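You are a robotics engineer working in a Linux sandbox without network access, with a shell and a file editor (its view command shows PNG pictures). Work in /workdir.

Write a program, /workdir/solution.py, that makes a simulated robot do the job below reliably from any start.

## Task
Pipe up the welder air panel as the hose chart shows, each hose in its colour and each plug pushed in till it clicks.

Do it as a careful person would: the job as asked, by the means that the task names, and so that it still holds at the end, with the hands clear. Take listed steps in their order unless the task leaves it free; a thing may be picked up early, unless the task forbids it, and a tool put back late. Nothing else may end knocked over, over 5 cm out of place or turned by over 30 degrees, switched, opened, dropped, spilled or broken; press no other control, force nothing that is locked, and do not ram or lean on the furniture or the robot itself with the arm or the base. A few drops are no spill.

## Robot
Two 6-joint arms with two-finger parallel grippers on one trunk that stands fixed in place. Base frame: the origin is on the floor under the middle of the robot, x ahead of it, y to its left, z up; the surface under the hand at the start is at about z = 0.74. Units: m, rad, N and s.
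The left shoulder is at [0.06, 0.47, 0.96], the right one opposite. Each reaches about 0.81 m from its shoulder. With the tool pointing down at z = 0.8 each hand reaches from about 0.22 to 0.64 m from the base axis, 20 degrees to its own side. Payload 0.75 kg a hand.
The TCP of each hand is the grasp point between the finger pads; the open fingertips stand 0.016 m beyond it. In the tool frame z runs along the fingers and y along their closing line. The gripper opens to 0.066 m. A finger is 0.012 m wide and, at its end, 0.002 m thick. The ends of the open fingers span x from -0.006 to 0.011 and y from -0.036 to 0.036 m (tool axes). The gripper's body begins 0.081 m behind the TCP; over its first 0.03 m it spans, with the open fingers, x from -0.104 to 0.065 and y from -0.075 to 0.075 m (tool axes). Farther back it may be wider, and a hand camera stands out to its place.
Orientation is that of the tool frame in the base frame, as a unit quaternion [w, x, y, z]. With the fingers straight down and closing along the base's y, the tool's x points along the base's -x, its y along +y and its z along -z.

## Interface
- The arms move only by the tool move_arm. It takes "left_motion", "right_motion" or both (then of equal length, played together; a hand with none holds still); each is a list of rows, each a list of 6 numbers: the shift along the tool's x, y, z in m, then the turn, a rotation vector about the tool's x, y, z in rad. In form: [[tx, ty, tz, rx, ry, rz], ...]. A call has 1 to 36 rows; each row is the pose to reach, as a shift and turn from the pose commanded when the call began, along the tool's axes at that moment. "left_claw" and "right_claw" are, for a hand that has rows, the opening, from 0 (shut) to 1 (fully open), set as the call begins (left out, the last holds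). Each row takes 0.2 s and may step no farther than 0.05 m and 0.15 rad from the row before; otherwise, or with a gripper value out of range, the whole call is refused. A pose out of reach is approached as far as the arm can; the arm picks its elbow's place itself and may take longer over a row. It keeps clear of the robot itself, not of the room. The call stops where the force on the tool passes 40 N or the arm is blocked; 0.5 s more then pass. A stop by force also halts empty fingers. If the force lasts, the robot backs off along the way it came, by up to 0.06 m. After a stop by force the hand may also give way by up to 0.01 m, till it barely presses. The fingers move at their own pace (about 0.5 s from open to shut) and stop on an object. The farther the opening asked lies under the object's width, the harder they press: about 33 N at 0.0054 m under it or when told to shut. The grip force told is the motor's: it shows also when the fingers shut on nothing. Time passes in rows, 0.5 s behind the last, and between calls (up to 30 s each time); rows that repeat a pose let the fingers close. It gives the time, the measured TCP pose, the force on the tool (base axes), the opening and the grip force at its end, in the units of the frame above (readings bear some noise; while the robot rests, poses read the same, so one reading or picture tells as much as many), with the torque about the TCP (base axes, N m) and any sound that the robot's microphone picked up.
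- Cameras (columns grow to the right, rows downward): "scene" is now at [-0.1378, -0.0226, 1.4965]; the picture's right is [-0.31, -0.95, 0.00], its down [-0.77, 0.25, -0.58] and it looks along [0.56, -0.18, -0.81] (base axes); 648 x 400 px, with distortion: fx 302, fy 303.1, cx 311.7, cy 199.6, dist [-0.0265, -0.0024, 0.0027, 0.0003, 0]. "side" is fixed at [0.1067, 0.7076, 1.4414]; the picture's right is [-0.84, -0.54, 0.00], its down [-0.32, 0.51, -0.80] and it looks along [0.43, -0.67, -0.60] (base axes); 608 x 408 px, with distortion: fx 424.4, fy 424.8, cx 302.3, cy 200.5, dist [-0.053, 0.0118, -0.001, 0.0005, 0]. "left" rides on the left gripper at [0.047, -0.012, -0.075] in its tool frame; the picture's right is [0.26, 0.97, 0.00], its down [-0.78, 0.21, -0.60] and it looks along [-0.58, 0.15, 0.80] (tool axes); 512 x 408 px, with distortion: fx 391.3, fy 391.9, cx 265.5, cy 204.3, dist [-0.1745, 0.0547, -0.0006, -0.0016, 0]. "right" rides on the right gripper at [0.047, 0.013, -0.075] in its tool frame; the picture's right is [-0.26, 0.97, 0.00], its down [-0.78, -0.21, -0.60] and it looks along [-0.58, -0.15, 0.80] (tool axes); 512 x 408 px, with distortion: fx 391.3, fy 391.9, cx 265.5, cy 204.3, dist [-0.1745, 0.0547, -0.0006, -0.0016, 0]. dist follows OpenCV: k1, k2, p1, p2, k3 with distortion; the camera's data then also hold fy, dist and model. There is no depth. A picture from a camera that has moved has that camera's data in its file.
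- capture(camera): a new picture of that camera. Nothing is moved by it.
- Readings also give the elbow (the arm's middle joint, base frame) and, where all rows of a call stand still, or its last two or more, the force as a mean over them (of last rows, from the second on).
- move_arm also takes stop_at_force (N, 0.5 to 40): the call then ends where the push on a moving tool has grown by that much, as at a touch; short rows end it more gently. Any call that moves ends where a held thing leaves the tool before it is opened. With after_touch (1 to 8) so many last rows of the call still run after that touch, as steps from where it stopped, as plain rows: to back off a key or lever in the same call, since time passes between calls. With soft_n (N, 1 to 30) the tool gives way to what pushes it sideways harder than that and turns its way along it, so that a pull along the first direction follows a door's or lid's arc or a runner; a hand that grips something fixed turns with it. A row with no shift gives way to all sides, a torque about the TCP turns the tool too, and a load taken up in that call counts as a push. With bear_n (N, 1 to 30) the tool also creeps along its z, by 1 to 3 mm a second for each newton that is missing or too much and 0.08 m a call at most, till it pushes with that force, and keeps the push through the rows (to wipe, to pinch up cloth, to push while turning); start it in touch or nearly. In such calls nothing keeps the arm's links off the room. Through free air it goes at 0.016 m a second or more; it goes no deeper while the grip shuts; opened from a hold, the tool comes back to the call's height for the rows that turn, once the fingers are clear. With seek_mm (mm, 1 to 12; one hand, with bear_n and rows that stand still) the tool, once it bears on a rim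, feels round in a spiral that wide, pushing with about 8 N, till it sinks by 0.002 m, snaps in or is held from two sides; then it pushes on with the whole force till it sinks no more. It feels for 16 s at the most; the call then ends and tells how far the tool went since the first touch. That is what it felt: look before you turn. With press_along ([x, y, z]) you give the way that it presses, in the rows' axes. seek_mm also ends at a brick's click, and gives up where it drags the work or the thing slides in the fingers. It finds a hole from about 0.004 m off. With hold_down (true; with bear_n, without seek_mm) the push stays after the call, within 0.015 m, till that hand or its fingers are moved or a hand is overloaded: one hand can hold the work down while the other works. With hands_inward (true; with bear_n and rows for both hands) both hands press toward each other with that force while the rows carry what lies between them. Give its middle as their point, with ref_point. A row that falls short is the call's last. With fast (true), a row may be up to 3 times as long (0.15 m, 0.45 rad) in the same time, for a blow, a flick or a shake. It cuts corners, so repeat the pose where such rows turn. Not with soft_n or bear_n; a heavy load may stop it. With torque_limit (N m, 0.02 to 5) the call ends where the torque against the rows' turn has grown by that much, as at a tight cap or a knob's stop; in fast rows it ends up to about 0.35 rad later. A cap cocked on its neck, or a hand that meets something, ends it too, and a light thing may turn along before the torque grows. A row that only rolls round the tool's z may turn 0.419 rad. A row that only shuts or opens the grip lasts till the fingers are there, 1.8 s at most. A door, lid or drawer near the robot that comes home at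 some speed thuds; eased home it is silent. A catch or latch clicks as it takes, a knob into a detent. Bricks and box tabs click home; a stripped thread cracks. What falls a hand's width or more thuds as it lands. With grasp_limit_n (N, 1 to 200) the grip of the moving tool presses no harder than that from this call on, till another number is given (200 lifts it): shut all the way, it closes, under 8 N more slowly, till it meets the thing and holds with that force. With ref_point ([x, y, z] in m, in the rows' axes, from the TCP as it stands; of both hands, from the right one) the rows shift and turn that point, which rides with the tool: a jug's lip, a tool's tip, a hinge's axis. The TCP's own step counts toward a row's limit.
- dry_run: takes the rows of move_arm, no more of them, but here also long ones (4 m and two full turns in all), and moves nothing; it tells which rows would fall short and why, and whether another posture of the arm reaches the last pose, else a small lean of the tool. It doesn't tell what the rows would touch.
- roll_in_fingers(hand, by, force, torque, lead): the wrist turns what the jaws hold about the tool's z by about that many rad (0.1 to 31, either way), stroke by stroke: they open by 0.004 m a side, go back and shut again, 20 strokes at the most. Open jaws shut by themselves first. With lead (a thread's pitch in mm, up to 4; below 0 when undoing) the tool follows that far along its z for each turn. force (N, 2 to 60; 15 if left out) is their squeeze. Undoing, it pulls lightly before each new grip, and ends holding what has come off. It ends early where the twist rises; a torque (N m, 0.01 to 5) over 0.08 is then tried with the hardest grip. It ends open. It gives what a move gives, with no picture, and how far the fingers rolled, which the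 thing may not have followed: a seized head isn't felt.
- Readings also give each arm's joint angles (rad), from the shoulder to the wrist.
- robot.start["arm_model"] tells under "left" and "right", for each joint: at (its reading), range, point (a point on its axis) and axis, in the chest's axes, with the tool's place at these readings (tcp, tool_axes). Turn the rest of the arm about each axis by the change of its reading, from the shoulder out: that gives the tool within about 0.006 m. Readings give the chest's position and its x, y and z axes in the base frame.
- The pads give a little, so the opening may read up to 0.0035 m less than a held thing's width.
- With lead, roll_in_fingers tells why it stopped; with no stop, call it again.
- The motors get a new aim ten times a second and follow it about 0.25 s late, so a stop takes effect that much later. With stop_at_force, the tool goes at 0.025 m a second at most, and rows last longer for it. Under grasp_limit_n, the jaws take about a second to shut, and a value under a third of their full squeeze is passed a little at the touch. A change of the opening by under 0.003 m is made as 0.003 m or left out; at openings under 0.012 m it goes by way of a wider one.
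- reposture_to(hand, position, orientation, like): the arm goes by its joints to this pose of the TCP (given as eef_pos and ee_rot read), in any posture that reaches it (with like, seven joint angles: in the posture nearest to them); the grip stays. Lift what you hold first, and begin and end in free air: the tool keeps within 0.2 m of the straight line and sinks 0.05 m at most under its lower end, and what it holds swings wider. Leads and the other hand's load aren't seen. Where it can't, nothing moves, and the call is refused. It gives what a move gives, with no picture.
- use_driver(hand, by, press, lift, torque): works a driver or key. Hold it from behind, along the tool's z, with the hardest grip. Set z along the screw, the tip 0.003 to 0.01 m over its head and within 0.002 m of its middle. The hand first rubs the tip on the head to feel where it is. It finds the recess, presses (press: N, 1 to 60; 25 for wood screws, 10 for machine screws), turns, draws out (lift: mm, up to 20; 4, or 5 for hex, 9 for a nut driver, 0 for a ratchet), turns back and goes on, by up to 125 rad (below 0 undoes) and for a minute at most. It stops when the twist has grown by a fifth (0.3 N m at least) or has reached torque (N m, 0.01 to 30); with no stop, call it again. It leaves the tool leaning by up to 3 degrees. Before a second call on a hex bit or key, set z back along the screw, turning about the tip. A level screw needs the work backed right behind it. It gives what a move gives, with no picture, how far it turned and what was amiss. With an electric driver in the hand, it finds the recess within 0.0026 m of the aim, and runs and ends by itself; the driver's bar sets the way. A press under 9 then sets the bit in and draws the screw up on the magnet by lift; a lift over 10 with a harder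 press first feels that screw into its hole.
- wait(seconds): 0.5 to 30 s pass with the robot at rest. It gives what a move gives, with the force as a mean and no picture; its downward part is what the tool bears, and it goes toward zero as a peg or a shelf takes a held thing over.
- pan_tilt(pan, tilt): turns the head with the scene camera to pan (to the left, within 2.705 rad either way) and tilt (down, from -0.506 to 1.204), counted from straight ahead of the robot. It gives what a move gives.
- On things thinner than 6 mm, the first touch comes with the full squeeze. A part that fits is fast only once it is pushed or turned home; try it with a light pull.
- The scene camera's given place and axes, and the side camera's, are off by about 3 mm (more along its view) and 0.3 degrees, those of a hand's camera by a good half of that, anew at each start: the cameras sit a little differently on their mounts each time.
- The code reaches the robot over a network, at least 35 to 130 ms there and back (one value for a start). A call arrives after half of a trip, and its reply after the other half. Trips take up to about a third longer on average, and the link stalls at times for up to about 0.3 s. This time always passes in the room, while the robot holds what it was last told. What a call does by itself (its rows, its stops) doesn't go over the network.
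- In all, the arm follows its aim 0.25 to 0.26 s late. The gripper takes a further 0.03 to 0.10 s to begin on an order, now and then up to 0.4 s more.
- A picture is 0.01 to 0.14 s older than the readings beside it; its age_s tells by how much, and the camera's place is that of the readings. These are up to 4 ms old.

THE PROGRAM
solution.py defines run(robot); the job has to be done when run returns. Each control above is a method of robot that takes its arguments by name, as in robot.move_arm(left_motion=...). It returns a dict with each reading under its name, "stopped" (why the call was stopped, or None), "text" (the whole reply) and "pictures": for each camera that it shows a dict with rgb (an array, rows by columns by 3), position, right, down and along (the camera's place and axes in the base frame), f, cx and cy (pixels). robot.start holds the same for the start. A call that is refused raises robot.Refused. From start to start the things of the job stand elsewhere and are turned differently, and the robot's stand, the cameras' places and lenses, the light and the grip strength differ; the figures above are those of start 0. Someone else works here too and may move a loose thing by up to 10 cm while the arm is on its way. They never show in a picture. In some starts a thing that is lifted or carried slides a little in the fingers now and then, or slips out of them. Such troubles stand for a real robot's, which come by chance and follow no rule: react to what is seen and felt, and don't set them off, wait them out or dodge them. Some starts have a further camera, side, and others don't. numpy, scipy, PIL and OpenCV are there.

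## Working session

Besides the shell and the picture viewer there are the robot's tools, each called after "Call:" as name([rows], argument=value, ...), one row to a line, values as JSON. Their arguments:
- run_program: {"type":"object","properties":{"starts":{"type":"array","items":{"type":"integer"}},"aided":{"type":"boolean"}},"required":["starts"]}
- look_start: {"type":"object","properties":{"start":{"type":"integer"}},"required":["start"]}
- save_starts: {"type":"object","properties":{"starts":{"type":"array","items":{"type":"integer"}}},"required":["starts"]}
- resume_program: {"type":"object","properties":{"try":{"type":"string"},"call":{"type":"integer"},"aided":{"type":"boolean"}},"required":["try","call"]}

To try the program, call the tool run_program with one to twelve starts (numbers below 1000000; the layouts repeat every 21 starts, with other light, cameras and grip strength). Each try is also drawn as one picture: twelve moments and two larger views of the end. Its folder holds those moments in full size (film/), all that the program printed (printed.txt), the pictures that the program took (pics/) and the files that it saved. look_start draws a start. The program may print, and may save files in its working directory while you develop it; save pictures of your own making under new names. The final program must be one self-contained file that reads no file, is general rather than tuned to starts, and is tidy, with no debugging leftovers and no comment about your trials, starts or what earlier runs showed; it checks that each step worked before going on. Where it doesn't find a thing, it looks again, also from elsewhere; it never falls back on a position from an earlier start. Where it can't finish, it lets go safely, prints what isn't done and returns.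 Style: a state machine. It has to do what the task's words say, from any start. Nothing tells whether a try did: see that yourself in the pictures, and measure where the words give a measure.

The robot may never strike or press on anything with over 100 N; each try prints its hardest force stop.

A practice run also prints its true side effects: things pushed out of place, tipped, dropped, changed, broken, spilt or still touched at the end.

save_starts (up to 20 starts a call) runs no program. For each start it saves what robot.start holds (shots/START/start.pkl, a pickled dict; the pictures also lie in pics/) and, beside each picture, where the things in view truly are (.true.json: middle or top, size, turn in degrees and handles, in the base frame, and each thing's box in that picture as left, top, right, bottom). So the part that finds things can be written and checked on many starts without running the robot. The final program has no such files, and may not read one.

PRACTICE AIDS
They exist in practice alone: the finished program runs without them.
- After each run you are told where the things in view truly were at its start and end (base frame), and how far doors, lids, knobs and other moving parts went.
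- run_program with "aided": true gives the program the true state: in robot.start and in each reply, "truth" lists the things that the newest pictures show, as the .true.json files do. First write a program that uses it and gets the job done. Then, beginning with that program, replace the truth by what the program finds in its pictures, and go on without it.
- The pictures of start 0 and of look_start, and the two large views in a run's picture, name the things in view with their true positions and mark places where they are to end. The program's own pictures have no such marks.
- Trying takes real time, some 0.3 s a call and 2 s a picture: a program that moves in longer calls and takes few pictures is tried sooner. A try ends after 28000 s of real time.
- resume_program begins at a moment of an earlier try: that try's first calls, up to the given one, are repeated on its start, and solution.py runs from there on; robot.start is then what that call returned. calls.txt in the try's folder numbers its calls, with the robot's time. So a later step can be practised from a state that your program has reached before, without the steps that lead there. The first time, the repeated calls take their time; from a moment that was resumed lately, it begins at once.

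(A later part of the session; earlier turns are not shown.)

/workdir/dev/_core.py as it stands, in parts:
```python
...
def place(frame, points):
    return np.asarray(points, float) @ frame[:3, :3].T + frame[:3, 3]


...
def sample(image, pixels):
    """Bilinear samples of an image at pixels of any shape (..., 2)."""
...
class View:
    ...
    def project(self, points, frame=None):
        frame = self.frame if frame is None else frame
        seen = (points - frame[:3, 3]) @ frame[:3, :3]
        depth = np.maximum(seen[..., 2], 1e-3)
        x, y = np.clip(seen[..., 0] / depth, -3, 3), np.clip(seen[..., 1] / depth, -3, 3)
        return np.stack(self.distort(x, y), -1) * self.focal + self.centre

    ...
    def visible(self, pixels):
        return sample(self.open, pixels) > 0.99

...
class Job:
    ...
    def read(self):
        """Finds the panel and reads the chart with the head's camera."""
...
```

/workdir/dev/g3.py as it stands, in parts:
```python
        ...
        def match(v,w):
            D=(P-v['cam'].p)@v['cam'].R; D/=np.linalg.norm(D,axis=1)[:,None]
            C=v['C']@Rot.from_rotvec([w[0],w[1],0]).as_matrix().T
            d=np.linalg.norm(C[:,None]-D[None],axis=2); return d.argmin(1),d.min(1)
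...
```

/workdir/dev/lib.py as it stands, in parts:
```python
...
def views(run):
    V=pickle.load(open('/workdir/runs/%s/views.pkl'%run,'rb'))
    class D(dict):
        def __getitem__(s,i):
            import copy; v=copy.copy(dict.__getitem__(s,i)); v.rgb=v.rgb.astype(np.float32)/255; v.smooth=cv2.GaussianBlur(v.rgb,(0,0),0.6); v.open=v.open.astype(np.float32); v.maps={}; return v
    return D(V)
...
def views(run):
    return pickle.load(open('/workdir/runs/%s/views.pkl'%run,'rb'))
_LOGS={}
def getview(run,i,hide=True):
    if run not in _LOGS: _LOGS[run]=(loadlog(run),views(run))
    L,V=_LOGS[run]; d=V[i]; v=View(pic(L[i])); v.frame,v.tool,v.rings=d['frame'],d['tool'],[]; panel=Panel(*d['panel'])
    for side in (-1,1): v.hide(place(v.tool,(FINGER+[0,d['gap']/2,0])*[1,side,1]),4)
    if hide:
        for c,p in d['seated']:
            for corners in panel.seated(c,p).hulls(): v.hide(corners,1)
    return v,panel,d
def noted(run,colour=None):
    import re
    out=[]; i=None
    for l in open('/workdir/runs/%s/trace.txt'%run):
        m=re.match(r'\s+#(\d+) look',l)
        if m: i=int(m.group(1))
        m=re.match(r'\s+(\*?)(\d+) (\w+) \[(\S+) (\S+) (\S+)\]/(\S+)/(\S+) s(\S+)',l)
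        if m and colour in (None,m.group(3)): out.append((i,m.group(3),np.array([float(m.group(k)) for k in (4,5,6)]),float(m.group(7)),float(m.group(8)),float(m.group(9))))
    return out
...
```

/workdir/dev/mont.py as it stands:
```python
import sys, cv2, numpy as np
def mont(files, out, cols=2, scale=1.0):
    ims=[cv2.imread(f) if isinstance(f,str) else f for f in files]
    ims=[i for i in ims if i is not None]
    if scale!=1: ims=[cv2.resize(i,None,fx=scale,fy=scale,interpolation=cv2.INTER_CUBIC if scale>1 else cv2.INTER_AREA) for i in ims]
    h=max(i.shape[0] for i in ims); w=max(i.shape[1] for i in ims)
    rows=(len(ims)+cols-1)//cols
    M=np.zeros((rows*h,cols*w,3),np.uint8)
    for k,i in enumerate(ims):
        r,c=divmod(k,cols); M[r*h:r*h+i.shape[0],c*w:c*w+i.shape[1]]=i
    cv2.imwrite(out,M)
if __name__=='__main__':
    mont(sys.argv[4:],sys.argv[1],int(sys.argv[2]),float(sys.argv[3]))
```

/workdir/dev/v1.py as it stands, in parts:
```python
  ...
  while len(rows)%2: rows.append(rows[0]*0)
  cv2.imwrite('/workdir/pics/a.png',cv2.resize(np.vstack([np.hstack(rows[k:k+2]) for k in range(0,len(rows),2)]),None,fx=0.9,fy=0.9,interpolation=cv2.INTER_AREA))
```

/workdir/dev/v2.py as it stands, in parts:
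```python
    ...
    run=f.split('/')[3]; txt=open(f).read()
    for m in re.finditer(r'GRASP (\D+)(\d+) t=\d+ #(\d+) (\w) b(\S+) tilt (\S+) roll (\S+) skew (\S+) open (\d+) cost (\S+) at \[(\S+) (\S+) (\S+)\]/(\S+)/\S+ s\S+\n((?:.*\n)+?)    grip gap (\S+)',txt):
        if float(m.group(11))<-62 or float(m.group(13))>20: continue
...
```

```bash
cd /workdir/dev && cat > c2.py <<'E'
from lib import *
# c2.py cols run lo hi : top-down rectified hand pictures (only high views)
run,lo,hi=sys.argv[2],int(sys.argv[3]),int(sys.argv[4]); V=views(run); ims=[]; yc=float(sys.argv[5])
step=int(sys.argv[6]) if len(sys.argv)>6 else 1
for i in [i for i in sorted(V) if lo<=i<=hi and V[i]['frame'][2,3]>0.93][::step]:
    v,panel,d=getview(run,i,False)
    xs=np.arange(0.03,-0.30,-0.001); ys=yc/1000+np.arange(0.2,-0.2,-0.001)
    P=place(panel.frame,np.stack(np.broadcast_arrays(xs[:,None],ys[None],-0.044),-1)); u=v.project(P)
    ok=(u>=0).all(-1)&(u<v.size).all(-1)
    im=(np.clip(sample(v.rgb,u)[...,::-1]*1.15,0,1)**0.85*255*ok[...,None]).astype(np.uint8).copy()
    cv2.putText(im,'%d t%.0f'%(i,_LOGS[run][0][i][2].get('clock',0)) if 0 else str(i),(5,20),0,0.6,(0,255,255),2); ims.append(im)
c=int(sys.argv[1])
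while len(ims)%c: ims.append(ims[0]*0)
cv2.imwrite('/workdir/pics/a.png',np.vstack([np.hstack(ims[k:k+c]) for k in range(0,len(ims),c)])); print(len(ims))
E
python3 c2.py 4 017_start61 150 287 -100 2
```

```text
16
```

View /workdir/pics/a.png

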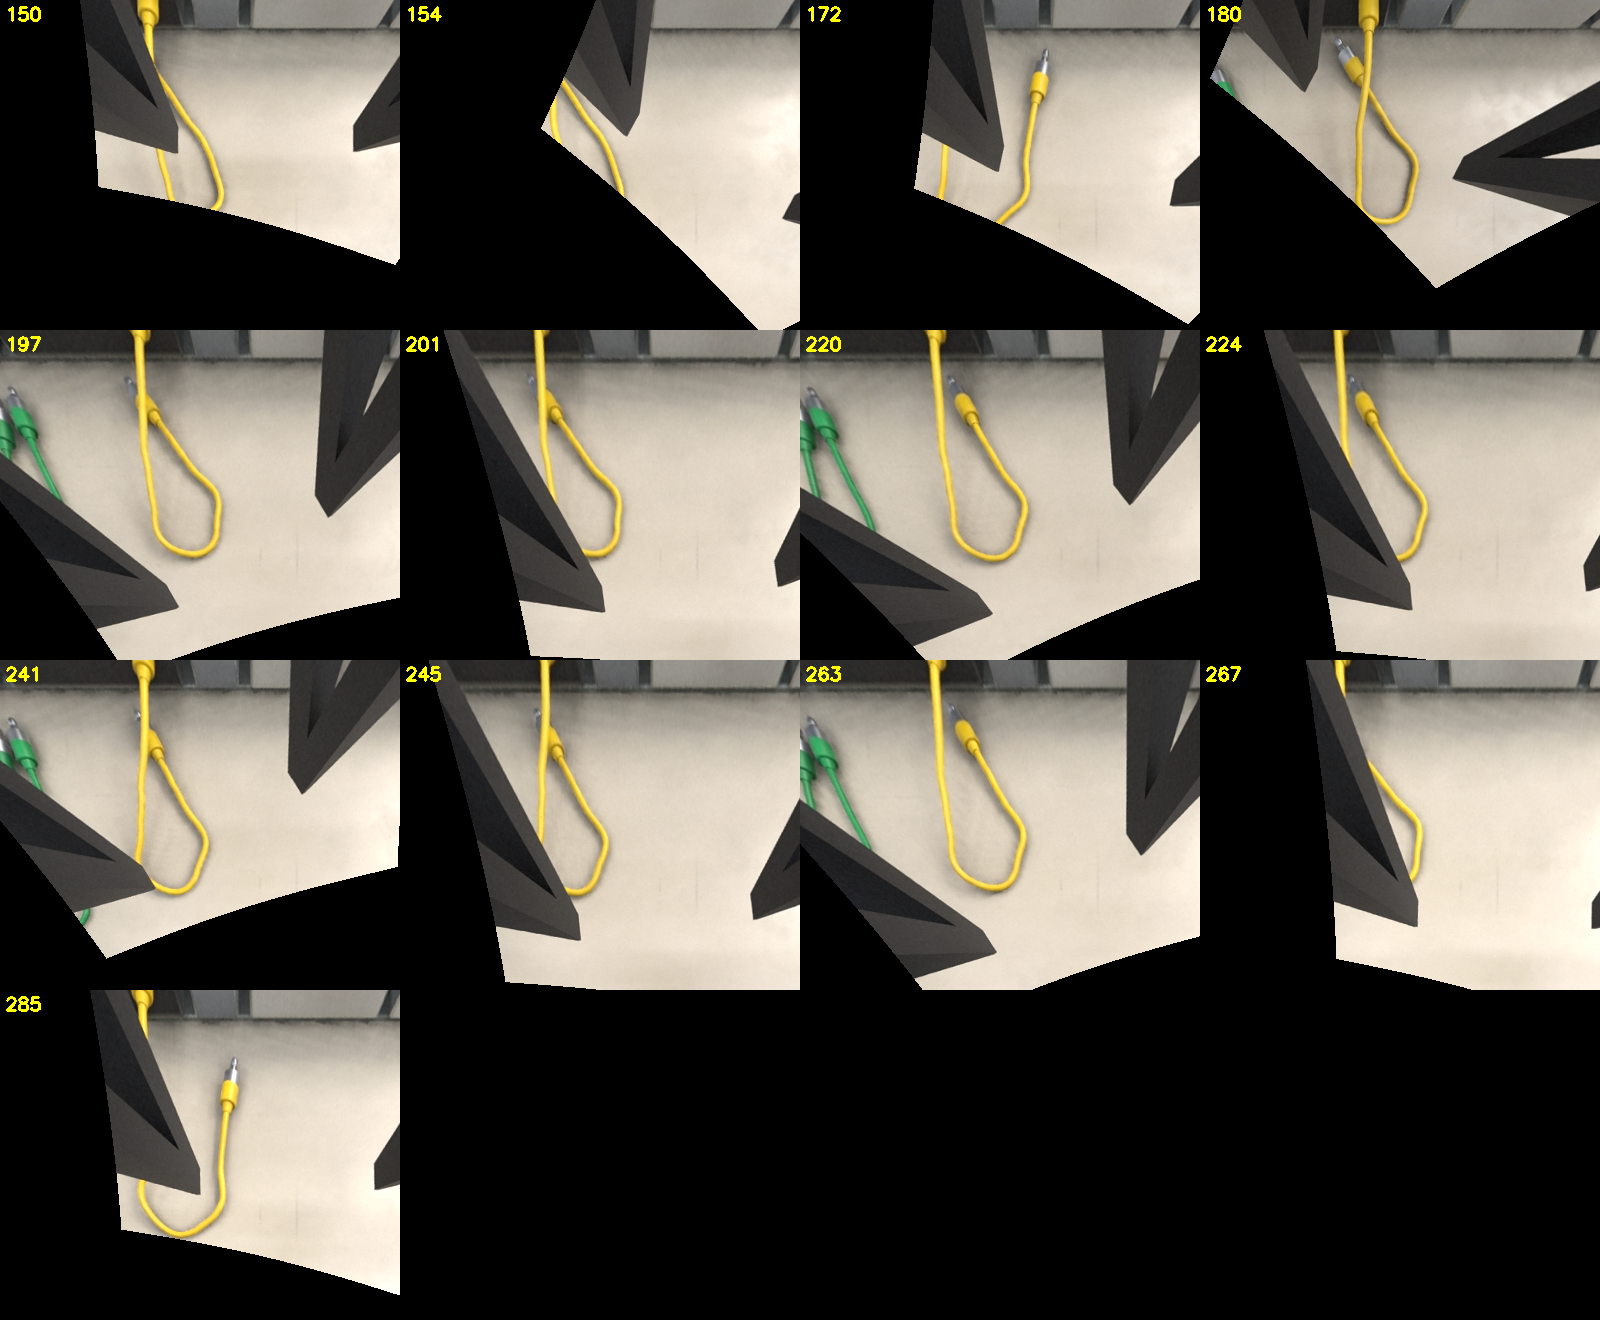

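```bash
cd /workdir/dev && cat > c3.py <<'E'
from lib import *
# c3.py cols run:idx ... : best top-down picture (of the last high views) before a GRASP idx, with the end's plug marked
import re
ims=[]
for a in sys.argv[2:]:
    run,i=a.split(':'); i=int(i); run=run if '_' in run else '017_start'+run; V=views(run)
    line=[l for l in open('/workdir/runs/%s/trace.txt'%run) if l.startswith('GRASP') and '#%d '%i in l][0]
    m=re.search(r'at \[(\S+) (\S+) (\S+)\]/(\S+)/',line); loc=np.array([float(m.group(k)) for k in (1,2,3)])/1000
    best=None
    for j in [j for j in sorted(V) if j<i and V[j]['frame'][2,3]>0.92 and V[j]['held'] is None][-3:]:
        if i-j>10: continue
        v,panel,d=getview(run,j,False)
        xs=np.arange(0.02,-0.26,-0.001); ys=loc[1]+np.arange(0.16,-0.16,-0.001)
        P=place(panel.frame,np.stack(np.broadcast_arrays(xs[:,None],ys[None],-0.044),-1)); u=v.project(P)
        ok=(u>=0).all(-1)&(u<v.size).all(-1); sc=v.visible(u)[20:200,70:250].mean()
        if best is None or sc>best[0]: best=sc,(np.clip(sample(v.rgb,u)[...,::-1]*1.15,0,1)**0.85*255*ok[...,None]).astype(np.uint8).copy()
    im=best[1]; cv2.circle(im,(160,int(20-loc[0]*1000)),3,(255,0,255),-1); cv2.putText(im,a+' '+line.split()[1],(5,270),0,0.55,(255,0,255),2); ims.append(im)
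c=int(sys.argv[1])
while len(ims)%c: ims.append(ims[0]*0)
cv2.imwrite('/workdir/pics/a.png',np.vstack([np.hstack(ims[k:k+c]) for k in range(0,len(ims),c)])); print(len(ims))
E
python3 c3.py 5 63:370 63:414 63:438 63:583 63:644 63:671 55:312 55:347 55:373 55:411 2>&1 | tail -1;  python3 c3.py 5 63:370 63:414 63:438 63:583 63:644 63:671 55:312 55:347 55:365 55:411 55:443 60:209 60:230 60:604 57:300 54:965 65:306 65:700 65:743 59:313
```

```text
IndexError: list index out of range
20
```

View /workdir/pics/a.png

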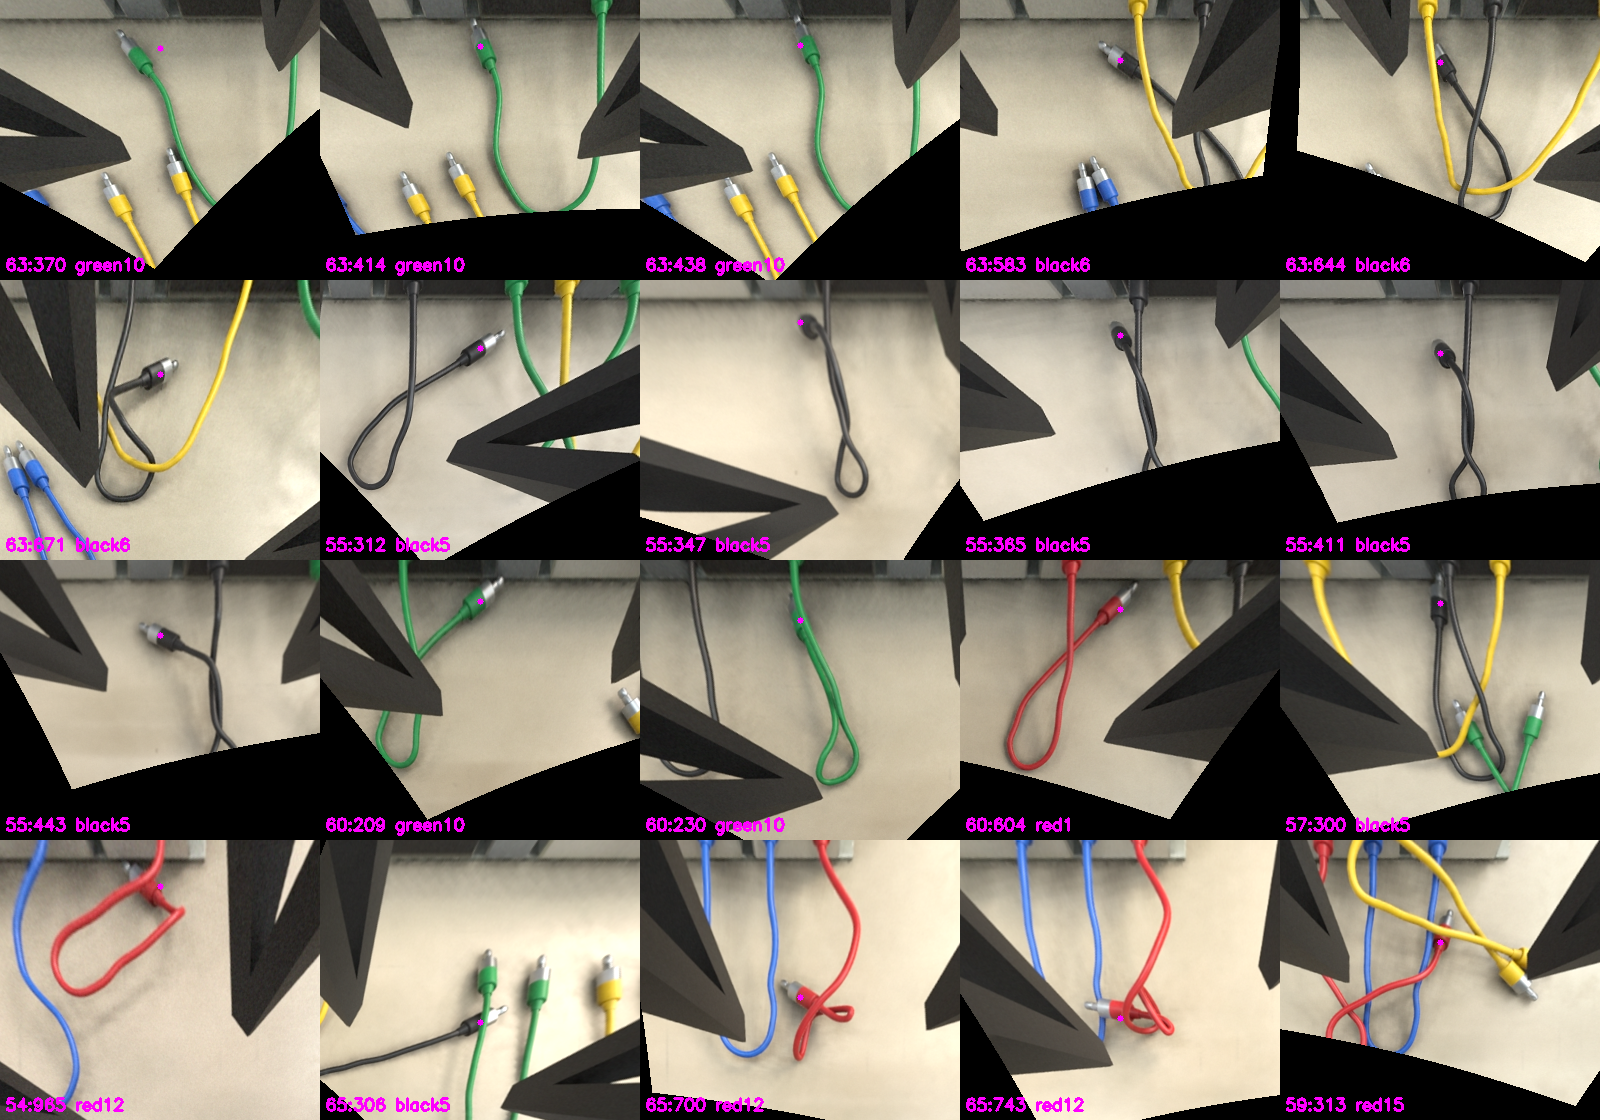

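```bash
cd /workdir/dev && cat > k1.py <<'E'
import re,sys,glob
for d in sorted(glob.glob('/workdir/runs/%s_start*'%sys.argv[1])):
    cur=None; snaps={}; insp={}; ins=False; other=[]
    for l in open(d+'/trace.txt'):
        m=re.match(r'([A-Z_]+) ([a-z]+)(\d+) t=(\d+)',l)
        if m: cur=int(m.group(3)); ins=False; st=m.group(1); t=m.group(4)
        if l.startswith('INSPECT'): ins=True
        if 'heard' in l:
            h=l.split('heard:')[1].split('|')[0].strip()
            if 'snap' in h: snaps[cur]=snaps.get(cur,0)+1
            if h!='snap': other.append('%s@%s/%s'%(h,t,st))
        m=re.match(r'\s+NOTE port (\d+) \w+ (none|depth (\S+))',l)
        if m and ins: insp[int(m.group(1))]=m.group(3) or 'none'
    print(d[-2:],'nosnap',[p for p in range(16) if p not in snaps],'multi',[p for p in snaps if snaps[p]>1],other,' '.join(insp.get(p,'?') for p in range(16)))
E
python3 k1.py 017; grep -h "stopped in" ../runs/017_start*/trace.txt | grep -o "at [0-9]* N" | sort | uniq -c
```

```text
54 nosnap [12, 14] multi [] ['pop@1409/SET_DOWN'] ? ? ? ? ? ? ? ? ? ? ? ? ? ? ? ?
55 nosnap [] multi [] [] 0.1 1.0 0.8 0.5 -0.6 0.2 -0.5 0.1 0.2 -0.3 0.0 -0.5 0.3 -0.4 -0.8 0.1
56 nosnap [] multi [] [] 0.2 1.0 1.2 0.6 0.0 0.3 0.8 -0.6 -0.5 -0.6 0.8 -0.9 -0.9 -0.2 0.1 -0.1
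57 nosnap [] multi [] [] 0.2 0.1 -0.6 0.5 -0.4 1.3 0.9 -0.1 -0.1 -0.6 -0.6 -0.1 0.0 -0.3 0.5 0.6
58 nosnap [] multi [] ['thud@128/RELAY'] -0.5 -0.4 -1.4 -0.1 0.5 -0.2 0.1 -0.6 -1.1 0.4 0.2 -2.1 1.2 -1.0 -1.2 0.3
59 nosnap [] multi [] [] -0.5 -0.7 0.0 0.6 0.3 -0.6 0.5 -0.3 0.8 0.3 -0.1 -0.1 -1.3 0.2 -0.6 -0.1
60 nosnap [] multi [] [] -0.4 0.2 0.3 0.5 0.2 -0.5 0.4 0.3 -0.5 -0.1 0.9 0.7 -0.7 -0.7 0.8 0.4
61 nosnap [] multi [] [] -0.9 0.2 -0.7 0.3 -0.4 0.3 -1.1 0.5 0.1 -0.3 0.9 -1.3 1.2 1.6 0.3 0.7
62 nosnap [] multi [] [] 1.2 0.9 1.2 0.4 0.0 0.4 0.7 -1.0 0.2 0.6 -0.3 -0.2 0.5 0.1 0.5 -0.2
63 nosnap [] multi [] [] -0.9 -0.9 0.4 0.7 -0.5 -0.1 -0.9 -0.5 -0.9 -0.9 1.3 0.5 -0.1 0.0 -0.3 0.5
64 nosnap [] multi [] [] -0.5 -0.5 -0.3 -0.7 0.1 -0.4 -0.0 0.1 0.2 0.1 0.4 -0.8 -0.7 -1.6 0.2 0.6
65 nosnap [] multi [] [] -0.5 1.2 -0.2 0.5 -0.9 0.1 -0.9 -0.2 -0.3 -1.1 0.8 -0.1 -0.6 -0.1 0.5 -0.6
     32 at 40 N
      1 at 41 N
      2 at 46 N
      2 at 54 N
```

```bash
cd /workdir/dev && awk '/^GRASP black6 t=866/,/^GRASP black6 t=969/' ../runs/017_start63/trace.txt | grep -v "push tip\|NOTE\|feel err\|^      " | sed 's/ q \[.*//; s/(the readings.*//' | cut -c1-200 | head -64; awk '/^GRASP black5 t=435/,/^GRASP black5 t=478/' ../runs/017_start57/trace.txt | grep -v "push tip\|NOTE\|feel err\|^      " | sed 's/ q \[.*//; s/(the readings.*//' | cut -c1-200 | head -12
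```

```text
GRASP black6 t=866 #583 l b1 tilt 0.25 roll 0.00 skew 0.0 open 27 cost 3.9 at [-40 184 7]/54/1 s0.72 leash 109
    move l [432 94 774] err [1.8 1.1 -0.2] F [2 -3 4] gap 26.6
    grip gap 5.2 force 32.9
SET_DOWN black6 t=875 #592 
    move l [393 172 762] err [4.8 -4.2 6.1] F [5 -5 5] gap 5.2
    grip gap 23.3 force 0.1
    move l [388 157 880] err [11.1 3.5 -7.0] F [20 -7 -19] gap 21.5
    laid [-71 247 8]/43/0 s0.00
CHOOSE  t=884 #595 
FIND black6 t=884 #595 
    #596 move_arm  stopped in row 3 (left hand): the force on the tool passed its limit at 54 N 
    move l [375 205 912] err [29.7 -38.4 -31.9] F [-7 8 -0] gap 32.9
find, black plug for port 7: the move was stopped: stopped in row 3 (left hand): the force on the tool passed its limit at 54 N 
RECOVER black6 t=885 #596 
CHOOSE  t=885 #596 
FIND black6 t=885 #596 
    #597 reposture_to  
    move l [385 183 912] err [-0.7 1.3 -2.9] F [-1 0 -6] gap 65.9
  #599 look rings [0, 1, 2, 3] 
    move l [343 285 912] err [1.9 -1.1 -2.0] F [8 -6 -0] gap 65.9
  #601 look rings [1, 2, 3, 6] 
CHOOSE  t=890 #601 
APPROACH black6 t=890 #601 
    move l [406 93 903] err [-3.6 0.5 -0.0] F [-7 12 -2] gap 65.9
    move l [412 98 798] err [0.0 -1.9 0.7] F [1 -3 4] gap 26.6
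  #604 look rings [1, 2, 3] 
GRASP black6 t=899 #604 l b1 tilt 0.25 roll 0.00 skew 0.0 open 27 cost 2.4 at [-44 180 7]/42/1 s0.69 leash 109
    move l [414 105 774] err [0.6 -1.8 0.8] F [0 -2 3] gap 26.6
    grip gap 4.4 force 33.2
SET_DOWN black6 t=909 #613 
    #614 move_arm  stopped in row 12 (left hand): the force on the tool passed its limit at 40 N 
    move l [379 177 762] err [8.9 -91.2 64.5] F [-6 13 -1] gap 4.4
    grip gap 24.4 force 0.1
    #616 reposture_to  
    move l [384 82 880] err [-3.1 1.0 -3.3] F [-1 2 -6] gap 24.4
    laid [-100 267 8]/54/0 s0.00
CHOOSE  t=915 #617 
FIND black6 t=915 #617 
    move l [350 228 912] err [1.5 0.2 0.1] F [8 -8 -2] gap 65.9
  #619 look rings [0, 1, 2, 3] 
CHOOSE  t=917 #619 
APPROACH black6 t=917 #619 
PEER black6 t=917 #619 
    move l [411 79 913] err [-1.4 2.7 -1.9] F [-10 13 -2] gap 65.9
  #621 look rings [1, 2, 3] 
APPROACH black6 t=922 #621 
PEER black6 t=922 #621 
    move l [388 150 910] err [1.5 -0.1 -0.4] F [10 -10 0] gap 65.9
  #623 look rings [6] 
APPROACH black6 t=929 #623 
    move l [421 92 798] err [0.2 -0.7 0.6] F [3 -3 4] gap 26.6
  #625 look rings [] 
GRASP black6 t=936 #625 l b1 tilt 0.00 roll 0.00 skew 0.0 open 27 cost 2.9 at [-45 173 7]/46/1 s0.84 leash 115
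    move l [421 92 773] err [-0.7 -0.8 -0.3] F [-0 1 4] gap 26.6
    grip gap 4.1 force 33.2
SET_DOWN black6 t=945 #633 
    move l [391 170 757] err [6.9 -2.8 7.4] F [6 -4 7] gap 4.1
    grip gap 22.9 force 0.0
    move l [400 167 880] err [8.4 1.4 -8.2] F [11 -5 -16] gap 22.6
    laid [-71 247 8]/43/0 s0.00
CHOOSE  t=953 #636 
FIND black6 t=953 #636 
    #637 move_arm  stopped in row 2 (left hand): the force on the tool passed its limit at 46 N 
    move l [380 192 912] err [39.2 -25.0 -36.2] F [1 -1 0] gap 52.2
GRASP black5 t=435 #300 l b1 tilt 0.25 roll 0.00 skew 0.0 open 27 cost 5.6 at [-23 92 8]/0/-1 s0.86 leash 85
    move l [423 97 774] err [-0.0 0.2 0.5] F [-6 8 3] gap 27.0
    grip gap 4.2 force 32.9
SET_DOWN black5 t=443 #308 
    #309 move_arm  stopped in row 7 (left hand): the force on the tool passed its limit at 41 N 
    move l [365 -16 762] err [13.4 118.2 44.0] F [1 5 0] gap 4.2
    grip gap 22.4 force 0.1
    #311 reposture_to  
    move l [373 104 880] err [-0.9 -0.4 -1.7] F [0 1 -6] gap 23.9
    laid [-130 -97 8]/-58/0 s0.00
CHOOSE  t=448 #312 
FIND black5 t=448 #312 
```

```bash
cd /workdir/dev && for s in 56 62 59 65; do echo == $s; grep -v "push tip\|NOTE\|feel err\|^CHOOSE\|^APPROACH\|^PEER\|    move" ../runs/017_start$s/trace.txt | grep -v '^       [0-9]' | grep -B4 "not where it was" | grep -v '^--' | cut -c1-100 | tr -s ' ' | tr '\n' ' ' | sed 's/approach, [a-z]* plug for port [0-9]*: the plug is not where it was/\n/g; s/look rings \[[0-9, ]*\]//g' | cut -c1-200; done
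```

```text
== 56
 #606    *15 red [-54 -350 8]/-38/0 s0.98   #608    *15 red [-28 -332 7]/-22/-0 s0.87  
  *15 red [-29 -362 8]/-30/0 s0.98   #613 reposture_to   #616    *15 red [-28 -334 6]/-24/1 s0.79  
  *15 red [-34 -350 8]/-29/1 s0.99   #622 reposture_to   #625    *15 red [-29 -334 8]/-26/-0 s0.90  
  *15 red [-28 -333 8]/-26/0 s0.97   #631 reposture_to   #634    *15 red [-28 -343 8]/-27/1 s0.90  
  *15 red [-29 -334 8]/-26/-0 s0.96   #640 reposture_to   #643    *15 red [-31 -345 8]/-29/1 s0.91  
 
== 62
 #573    *14 blue [-50 -375 8]/-32/-1 s0.97   #575    *14 blue [-30 -358 8]/-21/-0 s0.91  
  #579    *14 blue [-29 -352 8]/-19/1 s0.95   #581    *14 blue [-35 -366 7]/-24/0 s0.92  
 
== 59
 #144    *14 blue [-35 -386 7]/-30/1 s0.97   #146    *14 blue [-33 -377 7]/-26/-1 s0.93  
  #305    *15 red [-82 -319 8]/-20/-33 s0.70   #307    *15 red [-70 -324 8]/-14/-17 s0.63  
  #421    *9 yellow [-107 -409 8]/-100/-15 s0.81   #423    *9 yellow [-111 -424 6]/-100/-10 s0.68  
 
== 65
 *15 red [-117 -366 8]/9/2 s0.96   #558 reposture_to   #561    *15 red [-102 -364 5]/14/24 s0.81  
  *12 red [-152 -330 8]/159/1 s0.59   #690    #694    *12 red [-144 -331 9]/53/-18 s0.81  
 
```

```bash
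cd /workdir/dev && awk '/^GRASP red15 t=825/,/^GRASP red12 t=895/' ../runs/017_start65/trace.txt | grep -v "push tip\|feel err\|^CHOOSE\|^APPR" | sed 's/ q \[.*//; s/(the readings.*//' | cut -c1-140 | head -42; awk '/^GRASP red15 t=384/,/^GRASP red15 t=441/' ../runs/017_start59/trace.txt | grep -v "feel err\|^CHOOSE\|^APPR" | sed 's/ q \[.*//; s/(the readings.*//' | cut -c1-140 | head -36
```

```text
GRASP red15 t=825 #601 r b1 tilt 0.35 roll 0.00 skew 0.0 open 27 cost 3.0 at [-13 -351 49]/1/0 s0.86
    move r [525 -449 815] err [-0.9 0.2 -0.0] F [-10 -1 3] gap 27.0
    grip gap 14.6 force 33.0
ALIGN red15 t=831 #607 roll 0.00
    #608 move_arm  stopped in row 5 (right hand): the held thing left the tool; the commanded pose is now the measured one
    move r [497 -445 805] err [-8.9 3.7 3.8] F [-1 -1 -1] gap 0.0
align, red plug for port 16: the move was stopped: stopped in row 5 (right hand): the held thing left the tool; the commanded pose is now th
RECOVER red15 t=833 #608 
    grip gap 24.1 force 0.1
    #610 reposture_to  
    move r [482 -442 880] err [-1.8 1.1 -3.8] F [-0 0 -6] gap 24.1
FIND red12 t=837 #611 
    move r [412 -533 911] err [-1.9 1.0 -1.6] F [-2 0 -7] gap 66.0
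  #613 look rings [] 
      NOTE port 15 red none
      *12 red [-25 -458 8]/-22/1 s1.00  
    move r [433 -520 798] err [1.5 1.3 1.9] F [3 -1 4] gap 27.0
  #615 look rings [] 
      NOTE port 15 red none
      *12 red [-24 -458 7]/-22/-0 s0.98  
GRASP red12 t=842 #615 r b1 tilt 0.00 roll 0.00 skew 0.0 open 27 cost 0.0 at [-24 -458 7]/-22/-0 s0.98 leash 97 land [-140 -488 8]/0/0 s0.00
    move r [432 -521 773] err [0.7 -0.8 0.7] F [2 0 3] gap 27.0
    grip gap 4.6 force 33.2
RELAY red12 t=850 #623 
    move r [381 -530 1028] err [2.3 6.5 -9.0] F [-2 6 -18] gap 4.6
    move r [311 -610 763] err [8.4 -1.1 3.3] F [9 2 5] gap 4.7
    grip gap 23.9 force 0.7
    move r [316 -612 880] err [1.4 2.3 -1.5] F [3 3 -9] gap 24.1
FIND red12 t=861 #627 
    move r [299 -591 912] err [0.2 0.4 0.0] F [8 -4 -2] gap 66.0
  #629 look rings [] 
      NOTE port 15 red none
    move r [269 -579 912] err [-0.0 -0.8 0.4] F [9 -4 -1] gap 66.0
  #631 look rings [12] 
      NOTE port 15 red depth -1.2 s0.89
      *12 red [-123 -371 8]/50/2 s1.00  
       15 red [-13 -351 49]/2/1 s0.89  
FIND red15 t=865 #631 
    move r [425 -431 952] err [-3.3 -1.1 -1.2] F [-9 -1 -3] gap 66.0
  #633 look rings [] 
      NOTE port 15 red depth -2.1 s0.80
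       12 red [-124 -371 8]/50/0 s0.92  
GRASP red15 t=384 #250 r b1 tilt 0.55 roll 0.00 skew 0.0 open 27 cost 2.8 at [-176 13 10]/112/11 s0.84
    move r [387 -108 770] err [-0.9 -0.5 0.1] F [-6 -4 4] gap 26.7
    grip gap 14.9 force 33.5
CARRY red15 t=393 #258 
    move r [489 -448 805] err [1.0 2.4 -1.0] F [-6 2 3] gap 14.9
  #260 look rings [15] held [-2.9 0.2 0.6] pitch 11.2 yaw -0.8 s 0.74 tip [-24.4 11.6 -2.3]
ALIGN red15 t=399 #260 roll 0.36
    move r [495 -450 802] err [-0.7 0.1 -1.5] F [-7 1 3] gap 14.9
    push tip [-12.7 2.1 2.6] F [-7.5 1.6 2.7] gap 14.9 f -
    push tip [-8.2 1.4 1.7] F [-7.2 2.0 2.6] gap 14.9 f -
  #264 look rings [] held [-2.6 0.1 0.1] pitch 12.2 yaw -0.8 s 0.72 tip [-8.5 1.4 0.5]
    push tip [-7.4 0.3 0.8] F [-8.3 0.7 3.3] gap 14.9 f -
    push tip [-3.1 -1.0 -1.0] F [-8.0 0.9 2.5] gap 14.9 f -
    push tip [-1.4 -0.6 -1.0] F [-7.6 0.8 1.7] gap 14.9 f -
INSERT red15 t=406 #267 
    push tip [0.8 -0.3 -0.3] F [-8.7 1.3 2.4] gap 14.9 f 0
    push tip [3.6 -0.3 1.2] F [-7.4 1.0 2.9] gap 14.9 f 0
    push tip [5.2 -0.9 -1.2] F [-10.5 1.0 3.2] gap 14.9 f 0
    push tip [5.4 -0.6 -1.8] F [-16.4 1.5 4.8] gap 14.9 f 3
    push tip [5.7 -0.3 -2.8] F [-18.3 0.8 5.9] gap 14.9 f 6
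    push tip [5.7 -0.1 -3.3] F [-22.3 1.7 4.3] gap 14.9 f 9
    push tip [6.0 -0.1 -3.9] F [-23.5 1.1 5.4] gap 14.9 f 12
PUSH red15 t=412 #274 
    push tip [9.0 1.2 -7.3] F [-8.3 1.4 -3.2] gap 14.9 f 24
    push tip [11.1 -0.1 -5.4] F [0.0 1.1 -4.0] gap 14.9 f 32
    push tip [13.8 -0.5 -2.7] F [3.9 -1.1 -6.0] gap 14.9 f 41
RELEASE red15 t=416 #277 
    move r [527 -453 797] err [-0.5 0.1 -0.5] F [3 -2 -4] gap 14.9
    grip gap 23.9 force 0.1
    move r [499 -464 880] err [-0.9 -0.5 -0.5] F [-1 -0 -5] gap 23.9
FIND red15 t=420 #280 
    move r [435 -419 953] err [-0.8 -1.1 -0.4] F [-9 -2 -3] gap 65.9
  #282 look rings [15] 
      NOTE port 15 red none
    move r [404 -428 953] err [1.0 -0.1 0.7] F [9 1 2] gap 65.9
  #284 look rings [10, 11, 15] 
```

```bash
cd /workdir/dev && cat > k2.py <<'E'
import re,sys,glob,numpy as np
rows=[]
for d in sorted(glob.glob('/workdir/runs/01[47]_start*')):
    T=open(d+'/trace.txt').read().split('\n'); st=None; ins=[]; held=None; fresh=False
    for k,l in enumerate(T):
        m=re.match(r'([A-Z_]+) ([a-z]+)(\d+) t=(\d+)',l)
        if m:
            if st=='INSERT' and ins and ins[0][0]<3.5:
                rest='\n'.join(T[k:k+9]).split('CHOOSE')[0]; nxt='\n'.join(T[k:k+22])
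                port=m.group(3); o='miss' if m.group(1)!='PUSH' and 'snap' not in rest else 'snap' if 'snap' in rest else ('gone' if re.search(r'NOTE port %s \w+ none'%port,nxt) else 'in')
                rows.append((d[-11:],m.group(4),m.group(2),ins[-1],ins[0],held,o))
            st=m.group(1); ins=[]
        m=re.match(r'\s+push tip \[(\S+) (\S+) (\S+)\].* f (\d+)',l)
        if m: ins.append([float(x) for x in m.groups()])
        m=re.search(r'held \[(\S+) (\S+) (\S+)\] pitch (\S+) yaw (\S+) s (\S+)',l)
        if m: held=[float(x) for x in m.groups()]
print(len(rows))
import collections
c=collections.Counter((r[3][0]>=6.5,r[3][3],r[6]) for r in rows)
for k in sorted(c): print(k,c[k])
for r in rows:
    if r[6] in('gone','miss') or r[3][0]<6.5: print(r[0],r[1],r[2],r[3],r[5],r[6])
S=np.array([r[5][5] for r in rows]); ok=np.array([r[6] in('snap','in') for r in rows])
for lo,hi in((0,.55),(.55,.62),(.62,.7),(.7,.78),(.78,1.1)): print(lo,hi,((S>=lo)&(S<hi)).sum(),ok[(S>=lo)&(S<hi)].mean())
E
python3 k2.py
```

```text
364
(False, 6.0, 'miss') 12
(False, 12.0, 'gone') 1
(True, 0.0, 'in') 10
(True, 0.0, 'snap') 51
(True, 3.0, 'gone') 1
(True, 3.0, 'in') 19
(True, 3.0, 'snap') 153
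(True, 6.0, 'in') 12
(True, 6.0, 'snap') 69
(True, 9.0, 'gone') 3
(True, 9.0, 'in') 6
(True, 9.0, 'snap') 23
(True, 12.0, 'in') 2
(True, 12.0, 'snap') 2
014_start42 430 blue [0.8, -2.0, -1.7, 6.0] [2.8, 1.1, 0.8, 0.7, 0.6, 0.76] miss
014_start43 216 yellow [1.8, -1.3, -1.4, 6.0] [3.3, 0.9, -0.9, -1.2, -1.0, 0.82] miss
014_start43 757 blue [-2.3, -2.0, -3.2, 6.0] [3.7, 2.3, -7.6, 1.9, -1.3, 0.61] miss
014_start44 197 red [0.2, -1.4, -3.0, 6.0] [1.7, -0.4, -1.3, -1.2, 0.4, 0.76] miss
014_start46 617 yellow [-1.2, 2.3, -0.9, 6.0] [4.3, -0.3, -2.3, 0.6, 0.0, 0.9] miss
014_start50 514 black [6.8, 0.1, -0.6, 3.0] [2.1, 0.4, -1.0, -0.6, 0.0, 0.7] gone
014_start51 560 black [7.2, 0.6, -0.9, 9.0] [-1.5, -1.2, 2.0, 3.0, 0.6, 0.75] gone
017_start54 707 yellow [2.9, 2.2, -1.9, 6.0] [-8.5, -0.8, 3.7, -1.2, 1.8, 0.84] miss
017_start55 766 black [2.8, -2.3, 1.1, 6.0] [-1.7, 1.7, 0.6, 4.7, -0.0, 0.77] miss
017_start58 709 yellow [1.9, 1.1, -0.2, 6.0] [0.2, -3.2, -1.2, -2.2, 0.7, 0.86] miss
017_start59 412 red [6.0, -0.1, -3.9, 12.0] [-2.6, 0.1, 0.1, 12.2, -0.8, 0.72] gone
017_start61 628 green [2.1, -2.5, -3.1, 6.0] [5.4, -1.2, -2.1, 1.4, 2.0, 0.84] miss
017_start61 638 green [7.5, 0.3, -0.6, 9.0] [5.9, -1.1, -1.4, -6.7, 1.2, 0.8] gone
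017_start61 763 black [1.3, -1.9, -1.5, 6.0] [-0.3, -2.0, -5.9, -1.8, -4.3, 0.69] miss
017_start62 254 red [1.5, -3.0, -3.7, 6.0] [1.3, 0.2, -2.4, 0.5, 1.5, 0.75] miss
017_start62 374 yellow [2.2, -0.4, -0.6, 6.0] [0.6, 0.0, -2.4, -1.0, -0.1, 0.86] miss
017_start65 1166 red [8.8, 0.5, -1.1, 9.0] [6.5, 0.5, -10.5, -0.0, 0.9, 0.62] gone
0 0.55 0 nan
0.55 0.62 1 0.0
0.62 0.7 11 0.8181818181818182
0.7 0.78 161 0.9565217391304348
0.78 1.1 191 0.9633507853403142/workdir/dev/k2.py:24: RuntimeWarning: Mean of empty slice.
  for lo,hi in((0,.55),(.55,.62),(.62,.7),(.7,.78),(.78,1.1)): print(lo,hi,((S>=lo)&(S<hi)).sum(),ok[(S>=lo)&(S<hi)].mean())
numpy/_core/_methods.py:144: RuntimeWarning: invalid value encountered in scalar divide
  ret = ret.dtype.type(ret / rcount)
```

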